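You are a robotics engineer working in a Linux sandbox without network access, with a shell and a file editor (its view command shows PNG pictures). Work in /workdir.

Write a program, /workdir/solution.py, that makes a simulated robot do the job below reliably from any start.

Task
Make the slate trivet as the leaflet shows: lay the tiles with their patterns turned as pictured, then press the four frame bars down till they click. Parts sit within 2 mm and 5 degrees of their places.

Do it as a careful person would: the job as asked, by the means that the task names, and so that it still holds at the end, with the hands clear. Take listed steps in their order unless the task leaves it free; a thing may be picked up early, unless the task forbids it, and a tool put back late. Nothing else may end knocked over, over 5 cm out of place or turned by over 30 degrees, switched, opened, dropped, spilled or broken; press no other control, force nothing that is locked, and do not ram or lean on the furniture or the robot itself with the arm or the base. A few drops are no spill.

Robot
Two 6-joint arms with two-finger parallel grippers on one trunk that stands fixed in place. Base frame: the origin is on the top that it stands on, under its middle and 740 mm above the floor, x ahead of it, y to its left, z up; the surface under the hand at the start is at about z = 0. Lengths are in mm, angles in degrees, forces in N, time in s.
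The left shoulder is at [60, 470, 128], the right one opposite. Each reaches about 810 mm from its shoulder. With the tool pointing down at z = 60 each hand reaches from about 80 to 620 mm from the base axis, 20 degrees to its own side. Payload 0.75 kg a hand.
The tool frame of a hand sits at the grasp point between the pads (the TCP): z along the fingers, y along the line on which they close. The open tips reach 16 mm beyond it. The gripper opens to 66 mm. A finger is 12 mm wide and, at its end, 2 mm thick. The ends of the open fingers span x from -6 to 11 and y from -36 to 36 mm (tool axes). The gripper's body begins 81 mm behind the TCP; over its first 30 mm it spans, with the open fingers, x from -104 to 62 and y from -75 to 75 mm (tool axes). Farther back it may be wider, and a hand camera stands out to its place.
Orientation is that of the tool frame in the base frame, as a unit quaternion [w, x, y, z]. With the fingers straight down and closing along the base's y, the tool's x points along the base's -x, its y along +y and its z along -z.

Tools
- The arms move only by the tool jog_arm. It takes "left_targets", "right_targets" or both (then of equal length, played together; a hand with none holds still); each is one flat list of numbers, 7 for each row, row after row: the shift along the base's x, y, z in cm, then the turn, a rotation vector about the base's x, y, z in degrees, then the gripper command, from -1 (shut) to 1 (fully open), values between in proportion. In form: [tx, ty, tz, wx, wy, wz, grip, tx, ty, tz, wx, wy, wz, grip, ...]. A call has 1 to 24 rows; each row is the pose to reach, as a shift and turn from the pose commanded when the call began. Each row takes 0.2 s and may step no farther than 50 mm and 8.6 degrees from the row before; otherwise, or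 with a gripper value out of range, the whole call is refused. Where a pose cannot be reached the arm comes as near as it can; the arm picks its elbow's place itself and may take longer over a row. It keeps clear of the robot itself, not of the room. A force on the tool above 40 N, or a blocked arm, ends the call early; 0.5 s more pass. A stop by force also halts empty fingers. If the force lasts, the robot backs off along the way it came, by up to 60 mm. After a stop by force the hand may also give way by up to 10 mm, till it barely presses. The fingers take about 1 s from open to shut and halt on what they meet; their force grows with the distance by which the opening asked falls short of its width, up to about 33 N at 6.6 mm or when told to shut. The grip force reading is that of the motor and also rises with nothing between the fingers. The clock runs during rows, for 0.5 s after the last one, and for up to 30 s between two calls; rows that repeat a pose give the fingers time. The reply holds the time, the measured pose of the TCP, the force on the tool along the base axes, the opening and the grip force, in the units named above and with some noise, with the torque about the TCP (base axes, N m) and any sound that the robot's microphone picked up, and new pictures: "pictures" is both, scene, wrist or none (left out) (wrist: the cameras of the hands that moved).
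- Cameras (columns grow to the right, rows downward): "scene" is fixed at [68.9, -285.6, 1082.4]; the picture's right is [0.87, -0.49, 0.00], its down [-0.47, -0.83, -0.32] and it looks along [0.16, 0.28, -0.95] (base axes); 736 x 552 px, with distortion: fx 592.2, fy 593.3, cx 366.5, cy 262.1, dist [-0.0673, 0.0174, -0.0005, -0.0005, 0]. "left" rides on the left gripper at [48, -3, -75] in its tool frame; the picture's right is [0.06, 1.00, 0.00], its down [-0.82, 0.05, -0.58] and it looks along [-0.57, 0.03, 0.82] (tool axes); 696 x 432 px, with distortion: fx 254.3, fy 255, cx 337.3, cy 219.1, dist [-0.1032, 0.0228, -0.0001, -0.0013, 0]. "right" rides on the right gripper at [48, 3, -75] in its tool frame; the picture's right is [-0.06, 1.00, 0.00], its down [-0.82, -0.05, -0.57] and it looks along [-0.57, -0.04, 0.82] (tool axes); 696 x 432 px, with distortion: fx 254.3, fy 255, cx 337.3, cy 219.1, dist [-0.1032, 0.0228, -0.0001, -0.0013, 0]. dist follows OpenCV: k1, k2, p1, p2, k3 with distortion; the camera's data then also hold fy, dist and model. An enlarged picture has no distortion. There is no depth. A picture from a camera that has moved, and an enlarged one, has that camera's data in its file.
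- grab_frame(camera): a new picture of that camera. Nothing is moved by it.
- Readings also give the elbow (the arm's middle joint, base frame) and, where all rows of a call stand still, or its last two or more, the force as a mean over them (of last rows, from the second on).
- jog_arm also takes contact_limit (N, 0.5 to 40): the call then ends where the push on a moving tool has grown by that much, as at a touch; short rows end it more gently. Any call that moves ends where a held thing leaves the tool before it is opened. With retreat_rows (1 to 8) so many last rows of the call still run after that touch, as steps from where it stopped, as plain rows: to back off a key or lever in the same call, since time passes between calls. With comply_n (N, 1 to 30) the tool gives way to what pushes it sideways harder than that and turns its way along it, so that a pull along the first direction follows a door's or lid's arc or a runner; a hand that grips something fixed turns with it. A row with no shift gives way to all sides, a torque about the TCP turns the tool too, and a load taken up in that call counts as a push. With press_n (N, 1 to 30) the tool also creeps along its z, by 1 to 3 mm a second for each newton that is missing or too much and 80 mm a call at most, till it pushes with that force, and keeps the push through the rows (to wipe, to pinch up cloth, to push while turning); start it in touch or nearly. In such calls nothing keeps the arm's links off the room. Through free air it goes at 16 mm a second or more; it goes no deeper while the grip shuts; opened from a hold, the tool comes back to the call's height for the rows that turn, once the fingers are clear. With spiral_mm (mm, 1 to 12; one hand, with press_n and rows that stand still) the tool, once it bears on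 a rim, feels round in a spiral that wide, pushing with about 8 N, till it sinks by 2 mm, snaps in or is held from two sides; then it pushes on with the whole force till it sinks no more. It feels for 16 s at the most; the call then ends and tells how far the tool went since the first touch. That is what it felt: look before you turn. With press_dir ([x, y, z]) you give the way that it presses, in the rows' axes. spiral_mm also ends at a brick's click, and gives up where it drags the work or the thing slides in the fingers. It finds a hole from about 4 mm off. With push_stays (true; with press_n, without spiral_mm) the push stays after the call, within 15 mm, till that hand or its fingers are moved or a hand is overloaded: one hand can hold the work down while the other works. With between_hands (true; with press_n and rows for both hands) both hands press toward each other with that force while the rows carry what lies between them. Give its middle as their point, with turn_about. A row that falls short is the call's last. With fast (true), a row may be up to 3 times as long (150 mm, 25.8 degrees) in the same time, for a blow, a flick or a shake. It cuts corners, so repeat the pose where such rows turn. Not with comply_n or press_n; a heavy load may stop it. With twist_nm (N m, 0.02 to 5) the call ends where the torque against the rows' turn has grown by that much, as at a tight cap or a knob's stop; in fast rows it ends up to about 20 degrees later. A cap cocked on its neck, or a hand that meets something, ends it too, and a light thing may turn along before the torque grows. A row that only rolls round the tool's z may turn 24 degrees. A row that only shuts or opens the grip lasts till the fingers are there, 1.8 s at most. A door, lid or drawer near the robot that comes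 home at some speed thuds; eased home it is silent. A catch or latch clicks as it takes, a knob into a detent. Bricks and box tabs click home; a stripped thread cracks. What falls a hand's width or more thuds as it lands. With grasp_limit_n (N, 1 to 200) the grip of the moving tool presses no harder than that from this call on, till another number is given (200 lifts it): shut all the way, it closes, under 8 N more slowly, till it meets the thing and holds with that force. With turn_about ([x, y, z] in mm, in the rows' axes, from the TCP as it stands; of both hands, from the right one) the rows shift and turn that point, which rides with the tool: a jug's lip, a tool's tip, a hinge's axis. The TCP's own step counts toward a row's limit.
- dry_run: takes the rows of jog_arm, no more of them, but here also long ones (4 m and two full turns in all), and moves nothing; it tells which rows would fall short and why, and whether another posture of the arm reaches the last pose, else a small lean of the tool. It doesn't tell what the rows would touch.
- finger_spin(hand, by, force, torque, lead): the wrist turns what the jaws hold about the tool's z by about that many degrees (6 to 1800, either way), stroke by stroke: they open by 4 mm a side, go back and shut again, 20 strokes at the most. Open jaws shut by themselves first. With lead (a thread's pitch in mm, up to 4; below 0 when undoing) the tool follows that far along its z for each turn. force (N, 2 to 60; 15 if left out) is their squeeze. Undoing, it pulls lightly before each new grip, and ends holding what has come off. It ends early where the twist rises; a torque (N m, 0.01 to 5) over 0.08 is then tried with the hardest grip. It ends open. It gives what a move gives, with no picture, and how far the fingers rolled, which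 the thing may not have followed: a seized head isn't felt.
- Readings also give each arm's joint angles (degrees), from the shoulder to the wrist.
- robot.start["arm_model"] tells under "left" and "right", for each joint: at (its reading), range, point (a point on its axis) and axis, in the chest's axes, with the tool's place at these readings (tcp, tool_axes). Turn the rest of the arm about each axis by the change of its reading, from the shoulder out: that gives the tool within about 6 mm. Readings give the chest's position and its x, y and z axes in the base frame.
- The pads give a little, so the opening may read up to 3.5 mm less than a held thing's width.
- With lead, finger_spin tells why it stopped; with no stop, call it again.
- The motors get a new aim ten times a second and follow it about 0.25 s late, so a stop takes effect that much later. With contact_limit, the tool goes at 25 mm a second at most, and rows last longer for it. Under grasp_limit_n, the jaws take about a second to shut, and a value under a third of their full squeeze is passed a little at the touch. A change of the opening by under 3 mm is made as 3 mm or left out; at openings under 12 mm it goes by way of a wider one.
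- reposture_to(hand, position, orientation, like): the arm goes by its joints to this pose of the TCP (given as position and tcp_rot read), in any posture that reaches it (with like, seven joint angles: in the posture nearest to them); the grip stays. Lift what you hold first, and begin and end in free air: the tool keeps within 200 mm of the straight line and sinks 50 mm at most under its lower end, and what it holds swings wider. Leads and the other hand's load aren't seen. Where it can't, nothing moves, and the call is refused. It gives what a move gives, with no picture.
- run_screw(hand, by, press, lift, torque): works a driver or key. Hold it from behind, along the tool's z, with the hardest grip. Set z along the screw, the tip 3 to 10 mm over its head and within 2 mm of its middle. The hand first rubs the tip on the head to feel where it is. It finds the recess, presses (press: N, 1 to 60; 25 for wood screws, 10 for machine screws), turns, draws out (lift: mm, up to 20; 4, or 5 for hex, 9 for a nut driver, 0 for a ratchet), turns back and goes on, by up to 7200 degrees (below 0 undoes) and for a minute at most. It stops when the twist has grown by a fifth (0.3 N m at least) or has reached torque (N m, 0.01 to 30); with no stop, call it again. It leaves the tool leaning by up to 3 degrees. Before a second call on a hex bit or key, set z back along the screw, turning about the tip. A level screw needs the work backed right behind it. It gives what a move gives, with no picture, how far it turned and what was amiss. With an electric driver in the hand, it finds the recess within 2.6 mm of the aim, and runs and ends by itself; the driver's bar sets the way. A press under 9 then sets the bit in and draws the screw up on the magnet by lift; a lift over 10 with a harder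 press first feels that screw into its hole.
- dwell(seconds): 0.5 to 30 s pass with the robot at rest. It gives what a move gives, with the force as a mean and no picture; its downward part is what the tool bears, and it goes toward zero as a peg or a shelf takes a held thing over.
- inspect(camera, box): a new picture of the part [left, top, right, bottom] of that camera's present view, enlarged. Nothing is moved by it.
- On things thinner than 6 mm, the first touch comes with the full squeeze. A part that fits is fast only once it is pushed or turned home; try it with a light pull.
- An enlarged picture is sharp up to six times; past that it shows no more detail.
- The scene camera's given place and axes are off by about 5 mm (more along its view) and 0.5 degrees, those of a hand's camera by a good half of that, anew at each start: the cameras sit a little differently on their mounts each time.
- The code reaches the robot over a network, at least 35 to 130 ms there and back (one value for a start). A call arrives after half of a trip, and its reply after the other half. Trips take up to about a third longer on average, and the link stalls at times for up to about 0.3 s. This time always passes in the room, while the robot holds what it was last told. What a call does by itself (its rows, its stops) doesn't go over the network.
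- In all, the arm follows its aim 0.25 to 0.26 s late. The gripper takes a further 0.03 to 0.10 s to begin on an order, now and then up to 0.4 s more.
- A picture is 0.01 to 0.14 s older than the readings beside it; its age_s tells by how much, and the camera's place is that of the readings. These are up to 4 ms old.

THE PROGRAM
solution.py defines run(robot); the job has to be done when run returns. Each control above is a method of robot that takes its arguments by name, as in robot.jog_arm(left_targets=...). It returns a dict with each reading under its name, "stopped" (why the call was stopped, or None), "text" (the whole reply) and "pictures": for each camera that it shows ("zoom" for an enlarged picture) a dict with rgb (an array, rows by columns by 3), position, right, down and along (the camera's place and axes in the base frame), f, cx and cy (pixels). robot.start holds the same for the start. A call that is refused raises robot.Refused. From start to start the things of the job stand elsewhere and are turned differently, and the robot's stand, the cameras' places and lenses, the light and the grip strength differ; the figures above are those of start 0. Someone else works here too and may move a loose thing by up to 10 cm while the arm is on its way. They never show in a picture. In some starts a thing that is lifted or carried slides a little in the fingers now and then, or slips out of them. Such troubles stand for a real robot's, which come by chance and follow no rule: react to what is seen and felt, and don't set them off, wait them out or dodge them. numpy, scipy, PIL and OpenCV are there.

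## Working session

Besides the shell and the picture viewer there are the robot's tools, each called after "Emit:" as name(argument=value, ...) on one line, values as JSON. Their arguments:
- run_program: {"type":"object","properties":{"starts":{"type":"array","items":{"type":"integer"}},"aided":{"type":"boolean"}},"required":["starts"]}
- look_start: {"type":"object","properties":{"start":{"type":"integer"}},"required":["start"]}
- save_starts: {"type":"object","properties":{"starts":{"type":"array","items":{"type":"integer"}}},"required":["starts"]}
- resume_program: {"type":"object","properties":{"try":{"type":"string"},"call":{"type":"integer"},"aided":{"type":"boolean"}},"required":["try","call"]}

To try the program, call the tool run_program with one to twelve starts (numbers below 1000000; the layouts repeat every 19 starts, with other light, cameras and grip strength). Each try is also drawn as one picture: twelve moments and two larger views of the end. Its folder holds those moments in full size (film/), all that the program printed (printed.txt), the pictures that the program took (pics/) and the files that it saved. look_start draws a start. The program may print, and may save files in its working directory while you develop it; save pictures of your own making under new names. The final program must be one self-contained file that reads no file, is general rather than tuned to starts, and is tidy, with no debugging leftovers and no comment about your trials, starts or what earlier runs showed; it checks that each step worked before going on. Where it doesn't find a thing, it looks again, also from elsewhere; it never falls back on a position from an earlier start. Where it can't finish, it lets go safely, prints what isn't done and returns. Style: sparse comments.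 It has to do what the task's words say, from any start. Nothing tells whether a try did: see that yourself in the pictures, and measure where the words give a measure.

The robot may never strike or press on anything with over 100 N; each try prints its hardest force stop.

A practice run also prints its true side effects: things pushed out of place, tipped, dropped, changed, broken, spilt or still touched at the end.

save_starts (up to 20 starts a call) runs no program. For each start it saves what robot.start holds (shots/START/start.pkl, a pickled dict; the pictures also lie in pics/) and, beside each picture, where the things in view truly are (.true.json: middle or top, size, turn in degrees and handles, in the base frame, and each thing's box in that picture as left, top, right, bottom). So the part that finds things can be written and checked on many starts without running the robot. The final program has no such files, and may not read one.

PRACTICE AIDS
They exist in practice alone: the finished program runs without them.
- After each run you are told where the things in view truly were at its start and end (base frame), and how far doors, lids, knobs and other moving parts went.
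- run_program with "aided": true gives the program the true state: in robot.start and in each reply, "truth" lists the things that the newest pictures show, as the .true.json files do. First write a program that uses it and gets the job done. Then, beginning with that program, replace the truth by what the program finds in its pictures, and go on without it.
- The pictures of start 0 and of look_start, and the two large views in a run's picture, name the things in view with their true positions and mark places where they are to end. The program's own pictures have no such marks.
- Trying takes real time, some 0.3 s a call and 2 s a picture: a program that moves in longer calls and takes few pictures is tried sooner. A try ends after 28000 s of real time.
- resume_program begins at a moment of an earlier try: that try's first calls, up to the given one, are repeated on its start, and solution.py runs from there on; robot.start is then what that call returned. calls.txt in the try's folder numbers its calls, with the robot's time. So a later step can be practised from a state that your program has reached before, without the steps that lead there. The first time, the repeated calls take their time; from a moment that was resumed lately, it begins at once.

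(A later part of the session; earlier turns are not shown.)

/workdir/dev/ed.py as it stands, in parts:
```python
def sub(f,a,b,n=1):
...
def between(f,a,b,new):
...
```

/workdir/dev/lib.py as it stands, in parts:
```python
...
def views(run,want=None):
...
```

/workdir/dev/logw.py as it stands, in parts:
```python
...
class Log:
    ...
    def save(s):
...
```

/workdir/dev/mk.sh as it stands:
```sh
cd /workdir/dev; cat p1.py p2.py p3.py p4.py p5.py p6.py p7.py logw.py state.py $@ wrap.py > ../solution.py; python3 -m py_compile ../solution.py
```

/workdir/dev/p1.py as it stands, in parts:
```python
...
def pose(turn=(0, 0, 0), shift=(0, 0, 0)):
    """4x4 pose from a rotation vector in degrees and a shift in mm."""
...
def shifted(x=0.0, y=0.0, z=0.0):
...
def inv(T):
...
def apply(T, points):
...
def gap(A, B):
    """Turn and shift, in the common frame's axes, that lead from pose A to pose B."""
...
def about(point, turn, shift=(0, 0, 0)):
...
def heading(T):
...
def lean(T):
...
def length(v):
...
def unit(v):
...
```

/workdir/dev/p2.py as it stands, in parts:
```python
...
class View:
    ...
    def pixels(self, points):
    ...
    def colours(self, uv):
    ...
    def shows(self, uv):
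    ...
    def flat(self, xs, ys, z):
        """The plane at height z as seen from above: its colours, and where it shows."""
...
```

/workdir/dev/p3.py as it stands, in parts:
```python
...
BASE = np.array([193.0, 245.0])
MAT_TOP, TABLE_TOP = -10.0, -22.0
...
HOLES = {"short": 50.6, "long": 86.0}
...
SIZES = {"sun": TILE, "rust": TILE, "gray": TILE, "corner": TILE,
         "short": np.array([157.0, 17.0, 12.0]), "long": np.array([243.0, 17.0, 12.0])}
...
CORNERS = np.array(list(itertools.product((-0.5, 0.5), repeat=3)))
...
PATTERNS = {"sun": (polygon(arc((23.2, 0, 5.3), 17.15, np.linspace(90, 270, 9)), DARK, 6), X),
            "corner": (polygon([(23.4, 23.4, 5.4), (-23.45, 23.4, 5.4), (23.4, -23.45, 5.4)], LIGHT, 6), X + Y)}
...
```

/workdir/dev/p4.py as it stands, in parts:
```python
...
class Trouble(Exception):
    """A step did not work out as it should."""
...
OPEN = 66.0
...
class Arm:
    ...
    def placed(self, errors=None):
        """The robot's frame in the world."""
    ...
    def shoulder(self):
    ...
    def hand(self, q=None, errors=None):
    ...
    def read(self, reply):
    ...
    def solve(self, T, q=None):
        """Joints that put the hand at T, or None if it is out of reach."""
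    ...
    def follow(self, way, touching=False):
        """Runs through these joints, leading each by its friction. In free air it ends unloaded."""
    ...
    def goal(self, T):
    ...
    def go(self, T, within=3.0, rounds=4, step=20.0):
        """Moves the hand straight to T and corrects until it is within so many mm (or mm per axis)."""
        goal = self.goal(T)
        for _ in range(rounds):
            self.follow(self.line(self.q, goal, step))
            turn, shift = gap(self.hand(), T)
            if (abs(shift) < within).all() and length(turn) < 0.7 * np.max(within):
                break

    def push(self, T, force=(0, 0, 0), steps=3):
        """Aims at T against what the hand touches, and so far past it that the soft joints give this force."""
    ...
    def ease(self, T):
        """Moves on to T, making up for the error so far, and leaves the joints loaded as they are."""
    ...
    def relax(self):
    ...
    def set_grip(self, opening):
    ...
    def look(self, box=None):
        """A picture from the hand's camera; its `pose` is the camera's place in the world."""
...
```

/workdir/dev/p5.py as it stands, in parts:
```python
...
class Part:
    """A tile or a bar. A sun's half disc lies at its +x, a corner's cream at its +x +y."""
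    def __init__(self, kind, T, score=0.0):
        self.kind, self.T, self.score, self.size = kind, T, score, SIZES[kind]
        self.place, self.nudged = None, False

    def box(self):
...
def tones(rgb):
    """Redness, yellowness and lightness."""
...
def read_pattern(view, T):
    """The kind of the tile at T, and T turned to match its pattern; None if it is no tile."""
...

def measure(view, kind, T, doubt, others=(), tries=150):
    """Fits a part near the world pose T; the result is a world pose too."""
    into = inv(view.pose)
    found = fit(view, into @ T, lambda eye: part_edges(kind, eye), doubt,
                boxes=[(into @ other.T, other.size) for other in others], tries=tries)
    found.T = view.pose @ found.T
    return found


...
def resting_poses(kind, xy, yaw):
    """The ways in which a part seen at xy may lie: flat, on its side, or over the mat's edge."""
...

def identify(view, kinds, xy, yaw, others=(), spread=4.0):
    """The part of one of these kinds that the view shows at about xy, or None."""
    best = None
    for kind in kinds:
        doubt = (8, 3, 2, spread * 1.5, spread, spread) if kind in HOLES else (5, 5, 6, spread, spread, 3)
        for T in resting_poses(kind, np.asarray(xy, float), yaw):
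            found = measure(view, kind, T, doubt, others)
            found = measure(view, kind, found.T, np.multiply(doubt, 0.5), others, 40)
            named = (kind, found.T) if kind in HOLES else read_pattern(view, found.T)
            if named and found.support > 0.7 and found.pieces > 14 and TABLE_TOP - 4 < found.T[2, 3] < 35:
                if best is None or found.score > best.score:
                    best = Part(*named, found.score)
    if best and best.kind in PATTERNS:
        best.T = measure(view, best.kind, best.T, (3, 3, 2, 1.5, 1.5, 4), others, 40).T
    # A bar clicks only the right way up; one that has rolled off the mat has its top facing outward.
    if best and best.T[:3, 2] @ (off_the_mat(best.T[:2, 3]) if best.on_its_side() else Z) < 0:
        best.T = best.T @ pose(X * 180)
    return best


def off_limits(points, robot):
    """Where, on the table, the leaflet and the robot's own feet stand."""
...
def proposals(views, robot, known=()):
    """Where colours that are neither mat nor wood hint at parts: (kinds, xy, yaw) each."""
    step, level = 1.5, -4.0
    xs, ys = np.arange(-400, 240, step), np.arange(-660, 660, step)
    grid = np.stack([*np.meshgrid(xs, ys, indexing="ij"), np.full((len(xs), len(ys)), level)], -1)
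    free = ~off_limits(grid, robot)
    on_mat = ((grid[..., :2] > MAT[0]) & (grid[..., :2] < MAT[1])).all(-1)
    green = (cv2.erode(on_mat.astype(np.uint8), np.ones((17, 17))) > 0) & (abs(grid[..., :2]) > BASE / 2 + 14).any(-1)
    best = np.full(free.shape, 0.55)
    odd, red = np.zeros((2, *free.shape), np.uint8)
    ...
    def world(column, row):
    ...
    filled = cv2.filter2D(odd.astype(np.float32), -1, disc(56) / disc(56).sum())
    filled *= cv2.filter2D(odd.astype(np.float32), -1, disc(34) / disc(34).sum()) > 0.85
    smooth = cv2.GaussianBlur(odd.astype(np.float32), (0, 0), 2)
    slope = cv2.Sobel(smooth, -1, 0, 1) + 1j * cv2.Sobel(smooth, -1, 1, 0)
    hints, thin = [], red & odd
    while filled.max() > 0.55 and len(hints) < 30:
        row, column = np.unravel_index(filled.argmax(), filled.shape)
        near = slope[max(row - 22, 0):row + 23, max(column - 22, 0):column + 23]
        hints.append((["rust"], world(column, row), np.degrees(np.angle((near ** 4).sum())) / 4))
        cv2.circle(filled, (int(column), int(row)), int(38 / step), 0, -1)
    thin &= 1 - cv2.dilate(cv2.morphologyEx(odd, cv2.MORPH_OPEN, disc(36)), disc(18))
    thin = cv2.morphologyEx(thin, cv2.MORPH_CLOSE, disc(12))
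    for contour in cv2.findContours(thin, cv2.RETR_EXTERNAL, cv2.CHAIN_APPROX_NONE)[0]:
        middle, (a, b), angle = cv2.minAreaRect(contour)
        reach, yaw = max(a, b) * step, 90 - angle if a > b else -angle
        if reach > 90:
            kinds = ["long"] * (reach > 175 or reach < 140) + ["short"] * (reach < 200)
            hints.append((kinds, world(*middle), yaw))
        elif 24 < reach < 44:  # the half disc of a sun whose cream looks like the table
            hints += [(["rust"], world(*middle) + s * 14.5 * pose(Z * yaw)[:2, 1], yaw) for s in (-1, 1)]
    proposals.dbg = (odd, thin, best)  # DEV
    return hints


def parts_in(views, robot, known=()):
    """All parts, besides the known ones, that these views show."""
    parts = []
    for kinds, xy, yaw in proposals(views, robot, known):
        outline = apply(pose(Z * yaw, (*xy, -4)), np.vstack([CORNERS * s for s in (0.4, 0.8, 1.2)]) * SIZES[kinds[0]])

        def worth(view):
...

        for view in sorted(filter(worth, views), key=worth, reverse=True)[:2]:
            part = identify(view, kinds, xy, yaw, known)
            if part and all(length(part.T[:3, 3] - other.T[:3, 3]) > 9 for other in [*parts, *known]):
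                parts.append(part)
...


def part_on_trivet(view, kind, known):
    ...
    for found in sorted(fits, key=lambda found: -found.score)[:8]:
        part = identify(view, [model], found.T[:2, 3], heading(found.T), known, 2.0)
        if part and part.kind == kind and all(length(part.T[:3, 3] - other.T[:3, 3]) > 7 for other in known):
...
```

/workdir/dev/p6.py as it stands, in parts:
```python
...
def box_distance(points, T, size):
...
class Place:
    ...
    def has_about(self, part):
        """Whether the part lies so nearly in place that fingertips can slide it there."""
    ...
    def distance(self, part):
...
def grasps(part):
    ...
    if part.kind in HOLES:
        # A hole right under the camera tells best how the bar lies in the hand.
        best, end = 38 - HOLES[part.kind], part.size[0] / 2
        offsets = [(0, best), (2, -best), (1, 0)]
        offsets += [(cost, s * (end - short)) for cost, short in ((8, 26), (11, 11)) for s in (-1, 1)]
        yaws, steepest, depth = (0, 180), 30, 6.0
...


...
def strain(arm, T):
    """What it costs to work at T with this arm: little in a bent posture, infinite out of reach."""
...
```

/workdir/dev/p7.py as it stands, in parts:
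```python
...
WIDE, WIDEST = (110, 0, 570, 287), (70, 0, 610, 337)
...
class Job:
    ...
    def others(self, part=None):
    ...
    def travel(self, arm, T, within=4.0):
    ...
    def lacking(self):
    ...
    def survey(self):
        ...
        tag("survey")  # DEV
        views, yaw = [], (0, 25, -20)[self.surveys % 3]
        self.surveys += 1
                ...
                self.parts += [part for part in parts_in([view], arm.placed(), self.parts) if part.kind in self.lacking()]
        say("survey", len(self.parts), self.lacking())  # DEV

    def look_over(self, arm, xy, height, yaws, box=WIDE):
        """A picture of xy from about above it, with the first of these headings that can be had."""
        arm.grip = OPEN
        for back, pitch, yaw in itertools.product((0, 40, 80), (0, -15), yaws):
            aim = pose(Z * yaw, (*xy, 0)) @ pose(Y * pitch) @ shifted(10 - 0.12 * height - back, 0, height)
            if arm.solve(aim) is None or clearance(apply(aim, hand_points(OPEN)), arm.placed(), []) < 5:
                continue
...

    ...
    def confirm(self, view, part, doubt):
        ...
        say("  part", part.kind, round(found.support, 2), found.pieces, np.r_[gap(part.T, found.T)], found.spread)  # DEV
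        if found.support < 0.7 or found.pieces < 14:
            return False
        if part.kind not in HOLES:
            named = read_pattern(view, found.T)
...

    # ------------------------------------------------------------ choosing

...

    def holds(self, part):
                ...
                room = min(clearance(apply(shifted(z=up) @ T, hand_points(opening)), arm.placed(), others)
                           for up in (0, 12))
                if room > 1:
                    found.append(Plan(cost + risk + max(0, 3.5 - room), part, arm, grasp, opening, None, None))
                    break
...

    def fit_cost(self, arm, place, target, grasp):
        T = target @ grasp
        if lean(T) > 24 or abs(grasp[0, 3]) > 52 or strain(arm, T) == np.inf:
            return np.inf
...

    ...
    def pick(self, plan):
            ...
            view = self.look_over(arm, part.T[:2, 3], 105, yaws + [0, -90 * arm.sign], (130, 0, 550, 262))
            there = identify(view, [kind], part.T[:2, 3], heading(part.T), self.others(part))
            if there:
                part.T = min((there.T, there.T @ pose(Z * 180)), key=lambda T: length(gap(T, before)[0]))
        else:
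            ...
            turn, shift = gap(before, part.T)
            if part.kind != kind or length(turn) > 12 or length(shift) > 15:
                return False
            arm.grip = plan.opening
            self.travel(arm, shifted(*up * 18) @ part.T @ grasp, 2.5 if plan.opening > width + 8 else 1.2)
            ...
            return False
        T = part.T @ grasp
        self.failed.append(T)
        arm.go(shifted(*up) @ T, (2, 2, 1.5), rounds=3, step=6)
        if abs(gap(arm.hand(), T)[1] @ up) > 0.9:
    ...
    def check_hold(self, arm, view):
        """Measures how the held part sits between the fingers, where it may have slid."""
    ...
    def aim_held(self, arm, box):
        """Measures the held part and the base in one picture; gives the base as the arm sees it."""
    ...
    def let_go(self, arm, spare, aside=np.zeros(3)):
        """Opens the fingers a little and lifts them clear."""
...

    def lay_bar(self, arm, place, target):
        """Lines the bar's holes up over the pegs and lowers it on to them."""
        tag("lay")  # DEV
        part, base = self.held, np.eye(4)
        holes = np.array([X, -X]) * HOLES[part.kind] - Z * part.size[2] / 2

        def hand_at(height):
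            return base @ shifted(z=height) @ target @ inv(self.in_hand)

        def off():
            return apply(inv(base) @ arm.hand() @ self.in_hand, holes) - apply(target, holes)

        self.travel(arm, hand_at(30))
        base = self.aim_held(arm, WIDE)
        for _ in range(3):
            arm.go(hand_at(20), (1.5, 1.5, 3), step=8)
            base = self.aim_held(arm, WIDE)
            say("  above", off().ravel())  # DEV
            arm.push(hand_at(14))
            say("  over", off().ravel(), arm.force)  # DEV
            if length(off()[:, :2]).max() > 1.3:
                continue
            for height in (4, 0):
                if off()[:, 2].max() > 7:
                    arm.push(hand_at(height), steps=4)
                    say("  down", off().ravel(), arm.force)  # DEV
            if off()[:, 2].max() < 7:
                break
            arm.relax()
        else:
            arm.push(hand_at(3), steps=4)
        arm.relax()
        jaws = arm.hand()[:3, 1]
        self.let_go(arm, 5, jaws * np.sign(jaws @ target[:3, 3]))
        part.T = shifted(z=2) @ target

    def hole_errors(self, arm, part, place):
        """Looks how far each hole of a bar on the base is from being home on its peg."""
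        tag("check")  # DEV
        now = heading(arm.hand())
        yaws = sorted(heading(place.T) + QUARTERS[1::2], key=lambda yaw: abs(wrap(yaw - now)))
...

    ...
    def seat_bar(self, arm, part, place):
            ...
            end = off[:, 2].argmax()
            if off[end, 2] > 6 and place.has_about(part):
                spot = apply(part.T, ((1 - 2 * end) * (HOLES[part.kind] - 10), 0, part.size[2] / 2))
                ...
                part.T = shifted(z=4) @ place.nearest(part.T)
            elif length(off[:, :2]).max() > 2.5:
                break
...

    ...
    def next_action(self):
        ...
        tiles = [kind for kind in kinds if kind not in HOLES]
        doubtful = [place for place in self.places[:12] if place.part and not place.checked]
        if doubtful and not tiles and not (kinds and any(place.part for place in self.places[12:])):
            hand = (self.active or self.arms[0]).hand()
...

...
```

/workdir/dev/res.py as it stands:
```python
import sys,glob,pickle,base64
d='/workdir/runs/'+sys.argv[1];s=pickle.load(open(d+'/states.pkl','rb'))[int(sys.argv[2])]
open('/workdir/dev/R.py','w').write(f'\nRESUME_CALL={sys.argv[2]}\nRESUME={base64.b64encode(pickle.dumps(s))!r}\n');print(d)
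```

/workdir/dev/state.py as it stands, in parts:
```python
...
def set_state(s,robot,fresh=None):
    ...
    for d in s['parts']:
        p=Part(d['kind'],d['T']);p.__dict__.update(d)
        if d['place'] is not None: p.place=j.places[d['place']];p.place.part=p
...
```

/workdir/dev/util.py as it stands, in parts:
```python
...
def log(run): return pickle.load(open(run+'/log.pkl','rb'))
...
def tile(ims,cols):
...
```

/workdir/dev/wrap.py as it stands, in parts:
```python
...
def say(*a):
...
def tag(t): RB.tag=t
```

```bash
cd /workdir/dev; cat > c6.py <<'E'
from lib import *
for run in sorted(glob.glob('/workdir/runs/01[345]_*')):
    L=log(run);S=pickle.load(open(run+'/states.pkl','rb'));t0=None;out=[]
    for i,(n,k,r) in enumerate(L):
        if i not in S: continue
        if S[i]['held'] is None and 'time_s' in r: t0=r['time_s']
        if r.get('stopped') and 'left the tool' in r['stopped']:
            h=S[i-1]['held'];out.append((i,S[i-1]['parts'][h]['kind'] if h is not None else None,round(r['time_s']-t0,1)))
    print(run[-12:],out, [r['time_s'] for n,k,r in L if 'time_s' in r][-1])
E
python3 c6.py
```

```text
/013_start15 [] 721.4
s/013_start4 [] 1076.5
s/014_start0 [] 657.9
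s/014_start1 [] 1256.3
s/014_start2 [] 956.5
s/014_start3 [(177, 'rust', 4.1)] 1294.1
/015_start19 [(371, 'corner', 5.2)] 1385.8
/015_start20 [(70, 'sun', 5.6), (190, 'rust', 3.1)] 2012.3
/015_start21 [(227, 'rust', 4.3), (301, 'gray', 3.1), (409, 'corner', 3.9)] 1392.6
/015_start25 [] 1605.1
/015_start26 [(213, 'rust', 3.6), (393, 'corner', 3.7), (403, 'corner', 3.9)] 1565.6
/015_start30 [] 1418.3
/015_start31 [(246, None, 0.0)] 1690.3
/015_start32 [(73, 'sun', 8.6), (561, 'short', 5.9), (717, 'long', 4.1)] 1507.4
```

```bash
cd /workdir/dev; cat > c7.py <<'E'
from lib import *
run='/workdir/runs/015_start32'
S=pickle.load(open(run+'/states.pkl','rb'));j=set_state(S[60],None)
V=views(run,['survey'])[:16]
xs,ys=np.arange(-40,600,4.),np.arange(-660,660,4.)
ims=[]
def cov(poses):
    best=np.zeros((len(xs),len(ys)))
    for arm in j.arms:
        vs=[v for v in V if v.n['side']==arm.side][:2]
        for T in poses(arm.sign):
            if arm.solve(arm.placed()@T) is None: print('unreach',T[:3,3])
            for v in vs:
                v.pose=T@arm.eye;_,seen=v.flat(xs,ys,18)
                g=np.stack([*np.meshgrid(xs,ys,indexing='ij'),np.full(best.shape,18.)],-1)
                best=np.maximum(best,-unit(g-v.pose[:3,3])[...,2]*seen)
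    off=off_limits(apply(arm.placed(),g),arm.placed())
    im=np.stack([(best<0.55)*255,best*255,off*255],-1);return cv2.resize(im.astype(np.uint8),None,fx=2,fy=2)
L=((235, 16), (240, 0), (320, 0), (350, -14))
for y,z,yaw in ((240,250,0),(215,250,25),(260,250,-20),(195,250,0),(280,260,0),(200,270,-8)):
    ims.append(cov(lambda s:[shifted(x,s*y,z)@pose(Z*yaw*s)@pose(Y*p) for x,p in L]))
save('a',tile(ims,2))
E
python3 c7.py
```

```text
(no output)
```

View /workdir/tmp/a.png

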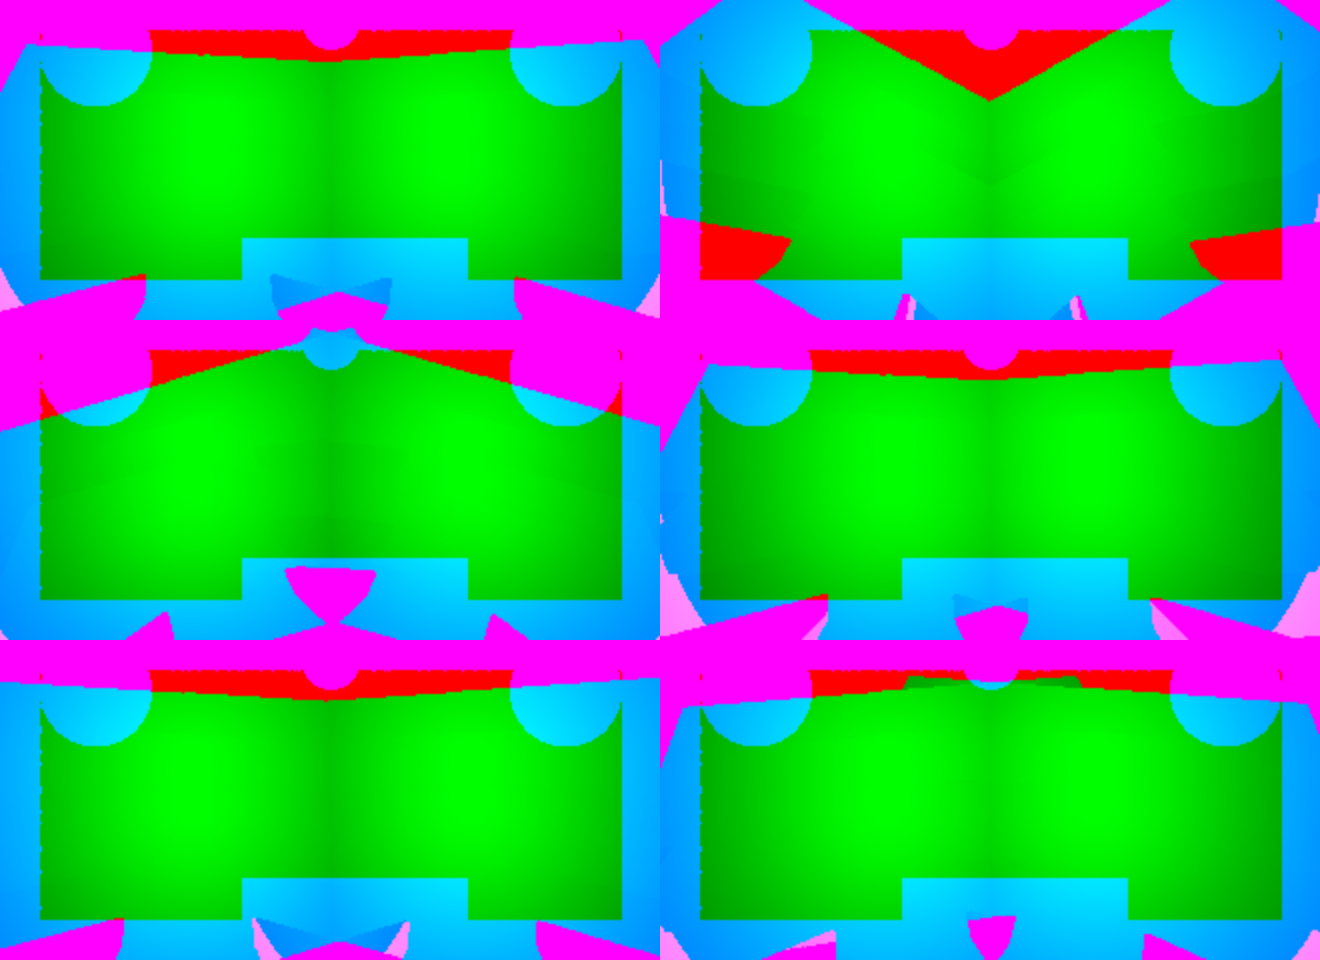

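```bash
cd /workdir/dev; python3 - <<'E'
s=open('c7.py').read()
s=s.replace("L=((235, 16), (240, 0), (320, 0), (350, -14))","L=((220, 26), (235, 3), (315, 0), (350, -14))").replace("((240,250,0),(215,250,25),(260,250,-20),(195,250,0),(280,260,0),(200,270,-8))","((240,250,0),(190,260,0),(290,265,0))")
open('c7.py','w').write(s)
E
python3 c7.py; cat ed.py
```

```text
def sub(f,a,b,n=1):
    f='/workdir/dev/'+f;s=open(f).read(); assert a in s,(f,a); open(f,'w').write(s.replace(a,b,n))
def between(f,a,b,new):
    f='/workdir/dev/'+f;s=open(f).read(); i=s.index(a); k=s.index(b,i+1) if b else len(s); open(f,'w').write(s[:i]+new+s[k:])
```

View /workdir/tmp/a.png

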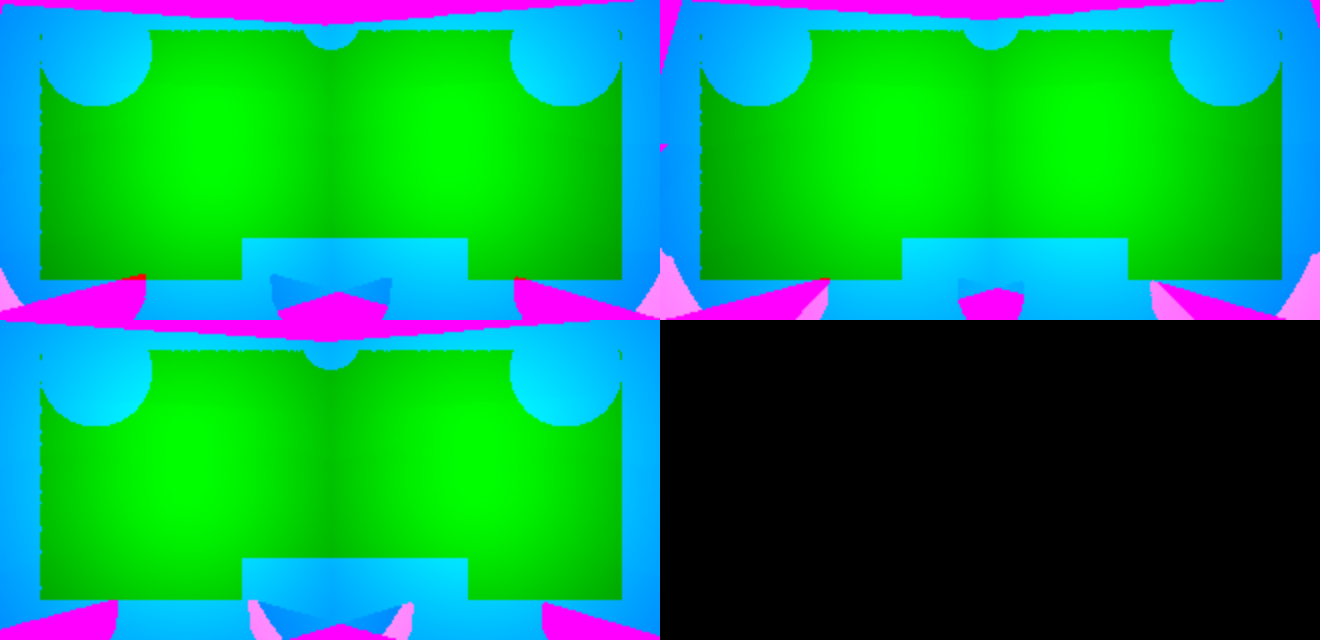

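```bash
cd /workdir/dev; cp p7.py p7_v4.py; cp p5.py p5_v4.py; python3 - <<'E'
from ed import *
# ---- detection
between('p5.py','def measure(view','def measure(view' if False else '    """Fits a part near','''def recognise(view, kind, T):
    """What the colours say of a part fitted at T: its kind and pose, or None."""
    if kind not in HOLES:
        return read_pattern(view, T)
    if (abs(T[:2, 3]) < BASE / 2 + 5).all():  # the base's pale rim and its pegs have a bar's edges
        spine = apply(T, np.linspace(-X, X, 25) * HOLES[kind]) + Z * SIZES[kind][2] / 2
        uv = view.pixels(apply(inv(view.pose), spine))
        tone = tones(view.colours(uv))[view.shows(uv)]
        if T[2, 3] < 1 or T[2, 3] < 12 and len(tone) and np.median(tone[:, 0] - tone[:, 1] / 2) < 0.085:
            return None
    return kind, T


def measure(view, kind, T, doubt, others=(), tries=150):
''')
between('p5.py','def identify(','    if best and best.kind in PATTERNS','''def bar_guesses(xy, yaw, seen):
    """The bars of which a red streak of the length seen may be a piece."""
    guesses = []
    for kind in HOLES:
        rest = (SIZES[kind][0] - seen) / 2
        if rest > -20:
            guesses += [(kind, xy + along * pose(Z * yaw)[:2, 0], yaw) for along in ((-rest, rest) if rest > 9 else (0,))]
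    return guesses


def identify(view, guesses, others=(), spread=4.0):
    """The part that the view shows, given guesses (kind, xy, yaw) at it; or None."""
    best = None
    for kind, xy, yaw in guesses:
        doubt = (8, 3, 2, spread * 1.5, spread, spread) if kind in HOLES else (5, 5, 6, spread, spread, 3)
        for T in resting_poses(kind, xy, yaw):
            found = measure(view, kind, T, doubt, others)
            found = measure(view, kind, found.T, np.multiply(doubt, 0.5), others, 40)
            named, score = recognise(view, kind, found.T), found.score * found.support ** 3
            if named and found.support > 0.7 and found.pieces > 14 and TABLE_TOP - 4 < found.T[2, 3] < 35:
                if best is None or score > best.score:
                    best = Part(*named, score)
''')
sub('p5.py','hint at parts: (kinds, xy, yaw) each."""','hint at parts: a list of guesses for each."""')
sub('p5.py','hints.append((["rust"], world(column, row), np.degrees(np.angle((near ** 4).sum())) / 4))','hints.append([("rust", world(column, row), np.degrees(np.angle((near ** 4).sum())) / 4)])')
sub('p5.py','''            kinds = ["long"] * (reach > 175 or reach < 140) + ["short"] * (reach < 200)
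            hints.append((kinds, world(*middle), yaw))
''','''            hints.append(bar_guesses(world(*middle), yaw, min(reach, SIZES["long"][0])))
''')
sub('p5.py','hints += [(["rust"], world(*middle) + s * 14.5 * pose(Z * yaw)[:2, 1], yaw) for s in (-1, 1)]','hints += [[("rust", world(*middle) + s * 14.5 * pose(Z * yaw)[:2, 1], yaw)] for s in (-1, 1)]')
sub('p5.py','''    for kinds, xy, yaw in proposals(views, robot, known):
        outline = apply(pose(Z * yaw, (*xy, -4)), np.vstack([CORNERS * s for s in (0.4, 0.8, 1.2)]) * SIZES[kinds[0]])
''','''    for guesses in proposals(views, robot, known):
        outline = np.vstack([apply(pose(Z * yaw, (*xy, -4)), CORNERS * SIZES[kind] * scale)
                             for kind, xy, yaw in guesses for scale in (0.4, 0.8, 1.2)])
''')
sub('p5.py','identify(view, kinds, xy, yaw, known)','identify(view, guesses, known)')
sub('p5.py','identify(view, [model], found.T[:2, 3], heading(found.T), known, 2.0)','identify(view, [(model, found.T[:2, 3], heading(found.T))], known, 2.0)')
# ---- arm
sub('p4.py','''            if (abs(shift) < within).all() and length(turn) < 0.7 * np.max(within):
                break''','''            if (abs(shift) < within).all() and length(turn) < 0.7 * np.max(within) or length(self.force) > 7.5:
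                break''')
# ---- job
between('p7.py','        views, yaw = [], (0, 25, -20)','        say("survey"','''        views, (y, z) = [], ((240, 250), (190, 260), (290, 265))[self.surveys % 3]
        self.surveys += 1
        for arm in sorted(self.arms, key=lambda arm: arm is not self.active):
            arm.set_grip(OPEN)
            for x, pitch in ((220, 26), (235, 3), (315, 0), (350, -14)):
                self.travel(arm, arm.placed() @ pose(Y * pitch, (x, arm.sign * y, z)), 15)
                views += [arm.look((20, 0, 360, 212)), arm.look((320, 0, 660, 212))]
        earlier = [part for part in self.parts if not part.place]
        self.parts = [part for part in self.parts if part.place]
        self.parts += parts_in(views, arm.placed(), self.parts)
        for view in views:  # glare hides a part from one side only
            if self.lacking():
                self.parts += [part for part in parts_in([view], arm.placed(), self.parts) if part.kind in self.lacking()]
        for part in earlier:
            if part.kind in self.lacking() and all(box_distance(part.T[:3, 3], *other.box()) > 5 for other in self.parts):
                self.parts.append(part)
''')
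between('p7.py','        if found.support < 0.7 or found.pieces < 14:\n            return False\n        if part.kind','    # ------------------------------------------------------------ choosing','''        named = found.support > 0.7 and found.pieces > 13 and recognise(view, part.kind, found.T)
        if named:
            part.kind, part.T = named
        return bool(named)

''')
sub('p7.py','for up in (0, 12))','for up in (0, 12, 55))')
sub('p7.py','cost + risk + max(0, 3.5 - room)','cost + risk + 1.5 * max(0, 4.2 - room)')
sub('p7.py','''            there = identify(view, [kind], part.T[:2, 3], heading(part.T), self.others(part))
            if there:
''','''            there = identify(view, bar_guesses(part.T[:2, 3], heading(part.T), part.size[0]), self.others(part))
            if there:
                part.kind = there.kind
''')
sub('p7.py','''        arm.grip = OPEN
        if kind in HOLES:
            yaws''','''        arm.grip = OPEN
        self.failed.append(part.T @ grasp)
        if kind in HOLES:
            yaws''')
sub('p7.py','''            if part.kind != kind or length(turn) > 12 or length(shift) > 15:
                return False''','''            if part.kind != kind or length(turn) > 12 or length(shift) > 15:
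                self.failed.pop()
                return False''')
sub('p7.py','''        T = part.T @ grasp
        self.failed.append(T)
''','''        T = part.T @ grasp
''')
sub('p5.py','''        self.kind, self.T, self.score, self.size = kind, T, score, SIZES[kind]
        self.place, self.nudged = None, False
''','''        self.kind, self.T, self.score = kind, T, score
        self.place, self.nudged = None, False

    @property
    def size(self):
        return SIZES[self.kind]
''')
between('p7.py','    def lay_bar(','    def hole_errors','''    def lay_bar(self, arm, place, target):
        """Tips the bar, threads the hole nearest the fingers on to its peg, and lowers the other end."""
        tag("lay")  # DEV
        part, span = self.held, 2 * HOLES[place.kind]
        holes = np.array([X, -X]) * span / 2 - Z * part.size[2] / 2
        hole = holes[abs(apply(self.in_hand, holes)[:, 0] + 10).argmin()]
        peg, base = apply(target, hole), np.eye(4)
        tipped = np.degrees(9 / span) * unit(np.cross(Z, peg - target[:3, 3]))
        outward = unit((peg - arm.shoulder()) * (X + Y))

        def hand_at(shift, turn=tipped):
            return base @ about(peg, turn, shift) @ target @ inv(self.in_hand)

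        def off():
            return apply(inv(base) @ arm.hand() @ self.in_hand, hole) - peg

        self.travel(arm, hand_at(28 * Z))
        for _ in range(5):
            base = self.aim_held(arm, WIDE)
            arm.push(hand_at(21 * Z))
            for height in (17, 13.5, 13, 13):
                if height > 13 or length(off()[:2]) > 0.6:
                    arm.ease(hand_at(height * Z))
            say("  over", off(), arm.force, apply(self.in_hand, hole))  # DEV
            arm.push(hand_at(6 * Z), steps=4)
            say("  down", off(), arm.force)  # DEV
            for aside in (0, 1.5, -1.5):
                if off()[2] > 7:
                    wiggle = [np.cross(Z, outward) * aside + outward * s * 1.5 for s in (1, 1, -1, -1, 1, 1, -1, -1, 0)]
                    arm.follow([arm.goal(hand_at(shift + 4.5 * Z)) for shift in wiggle], touching=True)
                    say("  wiggle", off(), arm.force)  # DEV
            self.check_hold(arm, arm.look(WIDE))
            say("  threaded", off())  # DEV
            if off()[2] < 7.8:
                break
            arm.relax()
            arm.go(shifted(z=12) @ arm.hand(), 6, step=5)
            arm.go(hand_at(27 * Z), 3, step=8)
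        else:
            raise Trouble("a bar does not go on to its peg")
        at, swings = off() * (X + Y) + 4 * Z, np.degrees(2.2 / span) * np.array([0, 0, 1, 1, -1, -1, 1, 1, -1, -1, 0])
        arm.follow([arm.goal(hand_at(at, share * tipped + swing * Z))
                    for share, swing in zip(np.linspace(0.75, 0, len(swings)), swings)], touching=True)
        say("  level", np.r_[gap(base @ target, arm.hand() @ self.in_hand)], arm.force)  # DEV
        arm.relax()
        jaws = arm.hand()[:3, 1]
        self.let_go(arm, 5, jaws * np.sign(jaws @ target[:3, 3]))
        part.T = shifted(z=3) @ target

''')
sub('p7.py','if off[end, 2] > 6 and place.has_about(part):','if off[end, 2] > 6 and off[:, 2].min() < 7 and length(off[1 - end, :2]) < 2.5 and place.has_about(part):')
sub('p7.py','elif length(off[:, :2]).max() > 2.5:','elif length(off[:, :2]).max() > 2.5 or off[:, 2].max() > 6:')
sub('p7.py','''        doubtful = [place for place in self.places[:12] if place.part and not place.checked]
''','''        astray = [part for part in self.parts if not part.place and part.kind in kinds]
        doubtful = [place for place in self.places[:12] if place.part and not place.checked
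                    and all(place.distance(part) > 15 for part in astray)]
''')
sub('p6.py','''        # A hole right under the camera tells best how the bar lies in the hand.
        best, end = 38 - HOLES[part.kind], part.size[0] / 2
        offsets = [(0, best), (2, -best), (1, 0)]
''','''        # Best is a hole close to the fingers, on the camera's side.
        hole, end = HOLES[part.kind], part.size[0] / 2
        offsets = [(0, 20 - hole), (1.5, 38 - hole), (2, hole - 14), (3, hole - 38), (4, 0)]
''')
sub('p7.py','if lean(T) > 24 or abs(grasp[0, 3]) > 52 or strain(arm, T) == np.inf:','if lean(T) > 24 or abs(grasp[0, 3]) > 75 or strain(arm, T) == np.inf:')
E
sed -i 's/for k,v in p.__dict__.items() if k!=.place.}/for k,v in p.__dict__.items() if k not in("place","size")}/' state.py; sed -i "s/p.__dict__.update(d)/p.__dict__.update({k:v for k,v in d.items() if k!='size'})/" state.py; sh mk.sh; (python3 s1.py 015_start19 015_start20 015_start21 015_start25 014_start0 014_start2 013_start4 008_start3 > /tmp/s1a.txt 2>&1 &); python3 s1.py 015_start26 015_start30 015_start31 015_start32 014_start1 014_start3 013_start15 010_start6 ; cat /tmp/s1a.txt
```

```text
/workdir/runs/015_start26 26 16 time 3.9
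offset [379.87  99.01  23.36] [371.43 102.9   21.67]
s 0 c 0 c 0 c 0 c 0 s 0    short short [394.0, 469.0, 17.0] 52.62 [ 0.09  6.31 -2.87] -1 10 11
missed []
/workdir/runs/015_start30 30 16 time 3.3
offset [380.72  -0.3   22.78] [376.86   1.7   21.37]
   sun sun [480.0, -261.0, 17.0] 22.92 [ 3.98 -1.81 -4.76] 0 3 0
s 0 c 0 c 0 c 0 c 0 missed []
/workdir/runs/015_start31 31 16 time 2.7
offset [331.23  49.57  22.38] [333.77  52.16  21.77]
s 0 s 0 c 0 c 0 c 0 c 0 missed []
/workdir/runs/015_start32 32 16 time 2.8
offset [281.12  49.93  22.65] [288.58  47.81  21.51]
c 0 s 0 c 0 c 0 c 0 s 0 missed []
/workdir/runs/014_start1 1 16 time 2.6
offset [281.26   0.18  22.83] [278.11   4.46  21.52]
s 0 s 0 c 0 c 0 c 0 c 0    short short [353.0, 387.0, 13.0] 35.5 [ 1.75  6.91 -5.56] -2 13 14
   short short [310.0, -201.0, 18.0] 71.51 [ 1.75 -1.34 -0.85] 0 6 0
missed []
/workdir/runs/014_start3 3 16 time 2.9
offset [331.5  -49.13  24.69] [329.34 -46.26  21.57]
s 0 c 0 s 0 c 0 c 0 c 0 missed []
/workdir/runs/013_start15 15 16 time 2.4
offset [331.25   0.56  22.87] [343.38   2.37  21.24]
s 0 s 0 c 0 c 0 c 0 c 0 missed []
/workdir/runs/010_start6 6 13 time 2.7
offset [381.38  49.26  23.55] [381.93  50.3   20.02]
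c 0 s 0 c 0 c 0 c 0    long long [242.0, 344.0, 18.0] 68.32 [-0.95  0.12  0.74] 0 5 0
   short long [181.0, -141.0, 8.0] 24.66 [-2.21 28.82  3.97] 90 84 90
missed [('rust tile', [293.0, -212.0, 17.0]), ('half sun tile', [492.0, -307.0, 17.0]), ('short frame bar', [389.0, -382.0, 8.0])]
```

```bash
sleep 5; cat /tmp/s1a.txt; cd /workdir/dev; (python3 pl.py 0 2 4 6 8 10 12 14 16 18 > /tmp/pla.txt 2>&1 &); python3 pl.py 1 3 5 7 9 11 13 15 17; sleep 15; cat /tmp/pla.txt
```

```text
/workdir/runs/015_start19 19 16 time 3.1
offset [379.54   0.38  22.99] [386.63   3.54  21.5 ]
s 0 s 0 c 0 c 0 c 0 c 0 missed []
/workdir/runs/015_start20 20 16 time 2.6
offset [280.85   0.13  23.05] [275.47   4.78  21.35]
   sun sun [393.0, -302.0, 17.0] 25.5 [ 4.33 -3.97 -5.29] 0 7 0
s 0 c 0 c 0 c 0 c 0    short short [353.0, 387.0, 13.0] 43.87 [ 0.08  6.07 -4.65] -2 13 14
missed []
/workdir/runs/015_start21 21 16 time 3.4
offset [330.23  48.92  23.2 ] [319.02  52.42  21.32]
s 0 s 0 c 0 c 0 c 0 c 0 missed []
/workdir/runs/015_start25 25 16 time 3.6
offset [380.47  49.64  22.79] [376.    50.95  21.51]
s 0 c 0 s 0 c 0 c 0 c 0 missed []
/workdir/runs/014_start0 0 16 time 3.2
offset [380.67   0.65  22.89] [387.29   2.56  21.57]
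s 0 s 0 c 0 c 0 c 0 c 0 missed []
/workdir/runs/014_start2 2 15 time 4.5
offset [330.6   48.97  23.05] [319.33  52.43  21.39]
s 0 c 0 s 0 c 0 c 0 c 0 missed [('long frame bar', [166.0, -120.0, 18.0])]
/workdir/runs/013_start4 4 16 time 2.7
offset [330.72   0.71  23.  ] [333.17   2.73  21.68]
s 0 s 0 c 0 c 0 c 0 c 0 missed []
Traceback (most recent call last):
  File "/workdir/dev/s1.py", line 6, in <module>
    V=[v for v in views(run,['survey']) if v.dist is None][:16];R=V[0].n['placed']
                                                                  ~^^^
IndexError: list index out of range
1 [281.   0.] 43s suL1 suR2 ruR1 ruR2 ruL5 ruL4/10 grL1 grR1 coR4 coL4 coL4 coR6/10 shR0 shL2 loL1 loL1
3 [331. -50.] 48s suR1 suL2/10 ruL1 ruR2/10 ruL5/10 ruR17/30* ruR4 grL1 grR2 coR3 coL4 coL4 coR5 shR1 shL1 loL1 loR2
5 [331. -50.] 51s suL2/10 suR15/30* suR1 ruR1 ruL1 ruL5/10 ruR5 grR1 grL1 coL4 coL4 coR4 coR4 shR1 shL2 loL1 loR2
7 [381. 100.] 67s suL2 suR16/30* suL1 ruL1 ruL1 ruR7/10 ruR16* ruL10/20 grL1 grR2/10 coL4 coL4 coR5 coR8/20 shR1 shL2 loL1 loL1
9 [381.  50.] 43s suL1 suR9/10 ruL1 ruL1 ruR5/10 ruR8/20 grR1 grL2/10 coL4 coR4 coL5 coR6/10 shR1 shL2 loL1 loL3/10
11 [381.   0.] 55s suL2 suR2/10 ruR1 ruR2/10 ruL5 ruL21/30* ruL5/10 grL1 grR2 coR3 coL4 coL4 coR5 shR1 shL2 loL1 loL2/10
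13 [281.  50.] 65s suL1 suR3/10 ruR1 ruR2/10 ruL4 ruL7/10 grR1 grL3/10 coL4 coL4 coR5 coR5/10 shR1 shL2 loL3 loL28/20*n loL1
15 [331.   0.] 48s suL1 suR2 ruR0 ruR1 ruR5 ruL5 grL1 grR1 coR4 coL4 coL4 coR5 shR1 shL1 loL1 loR2
17 [331.  50.] 45s suL1 suR3/10 ruR1 ruL2 ruL5/10 ruR6/10 grR0 grL1 coL4 coL4 coR5 coR10/20 shR1 shL1 loL1 loL1
0 [381.   0.] 42s suL1 suR2 ruR1 ruL2/10 ruL4 ruR9/10 grR1 grL2/10 coL4 coR4 coL5 coR6 shR1 shL2 loR1 loL4/10
2 [331.  50.] 44s suL1 suR3/10 ruR1 ruL1 ruL4 ruR6/10 grR1 grL2/10 coL4 coL4 coR4 coR4 shR1 shL2 loL1 loL1
4 [331.   0.] 47s suL1 suR2 ruR0 ruL1 ruR5/10 ruR5 grR0 grL1 coL4 coR4 coR5 coL5 shL1 shR1 loR1 loL2
6 [381.  50.] 76s suL2 suR6/20 ruR1/10 ruL2/10 ruL5/10 ruR8/20 grR1 grL1 coL4 coL4 coR4 coR5/10 shL2 shR7/46* shR1 loL2 loR15/46*n loL2
8 [381.   0.] 45s suL2 suR2 ruL1 ruL2/10 ruR5 ruR5/10 grR1 grL1 coL4 coL4 coR4 coR4 shR1 shL1 loL1 loR7/10
10 [381.   0.] 50s suL1 suR4 ruR1 ruL2/10 ruL4 ruR6/10 grR1 grL2 coL4 coR4 coR4 coL5 shL1 shR1 loR1 loR2/10
12 [331.  50.] 95s suL1 suR2/10 ruR1 ruL1 ruL4 ruR18/30* ruR5/10 grR1 grL2 coL4 coL4 coR5 coR5 shR1 shL7/46* shL1 loL1 loR7/46* loL2
14 [281.   0.] 50s suL1 suR2 ruR1 ruL1 ruL4 ruR6/10 grR1 grL2/10 coL4 coR4 coR4 coL5 shL1 shR2 loR1 loR1
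```

```bash
cd /workdir/dev; python3 res.py 015_start32 508; sh mk.sh R.py
```

```text
/workdir/runs/015_start32
```

Emit:
resume_program(try="015_start32", call=508)

```text
start 32: the program ran to its end; ended at 1706 s after 423 calls; force stops 0; side effects: none; picture: runs/017_start32/film.png
truly, at the start (base frame, mm): corner tile middle [135.0, -20.0, 17.0], turned -160.0 degrees; rust tile middle [73.0, 224.0, 11.0], turned -172.0 degrees; rust tile middle [205.0, -227.0, 17.0], turned 171.0 degrees; corner tile middle [283.0, -352.0, 5.0], turned 155.0 degrees; gray tile middle [389.0, 311.0, 17.0], turned -130.0 degrees; half sun tile middle [410.0, -280.0, 13.0], turned 10.0 degrees; half sun tile middle [288.0, 243.0, 17.0], turned -103.0 degrees; gray tile middle [228.0, -124.0, 17.0], turned 106.0 degrees; corner tile middle [278.0, -227.0, 17.0], turned -74.0 degrees; rust tile middle [390.0, 219.0, 17.0], turned 124.0 degrees; rust tile middle [360.0, -207.0, 17.0], turned 41.0 degrees; corner tile middle [170.0, 258.0, 17.0], turned 176.0 degrees; long frame bar middle [112.0, 323.0, 18.0], turned 0.0 degrees; long frame bar middle [76.0, 4.0, 6.0], turned -90.0 degrees; short frame bar middle [303.0, 433.0, 16.0], turned 140.0 degrees; short frame bar middle [275.0, -285.0, 18.0], turned -90.0 degrees
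truly, at the end (base frame, mm): corner tile middle [230.0, 126.0, 27.0], turned -90.0 degrees; rust tile middle [231.0, 75.0, 27.0], turned -180.0 degrees; rust tile middle [231.0, 23.0, 27.0], turned -180.0 degrees; corner tile middle [334.0, -27.0, 27.0], turned 90.0 degrees; gray tile middle [282.0, 126.0, 27.0], turned -180.0 degrees; half sun tile middle [282.0, 23.0, 27.0], turned 90.0 degrees; half sun tile middle [281.0, 75.0, 27.0], turned -90.0 degrees; gray tile middle [282.0, -27.0, 27.0], turned 90.0 degrees; corner tile middle [231.0, -28.0, 27.0], turned 0.0 degrees; rust tile middle [333.0, 75.0, 27.0], turned 90.0 degrees; rust tile middle [333.0, 24.0, 27.0], turned 91.0 degrees; corner tile middle [332.0, 127.0, 27.0], turned -180.0 degrees; long frame bar middle [369.0, 50.0, 29.0], turned -90.0 degrees; long frame bar middle [194.0, 48.0, 28.0], turned -89.0 degrees; short frame bar middle [281.0, 162.0, 28.0], turned 90.0 degrees; short frame bar middle [282.0, -64.0, 28.0], turned -90.0 degrees
Setback: the left arm was stopped: stopped in row 19 (left hand): the held thing left the tool; the commanded pose is now the measured one.
Setback: the left arm was stopped: stopped in row 17 (left hand): the arm was blocked; the commanded pose is now the measured one.
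Setback: the left arm was stopped: stopped in row 7 (left hand): the held thing left the tool; the commanded pose is now the measured one.
Setback: a laid tile is not to be seen.
```

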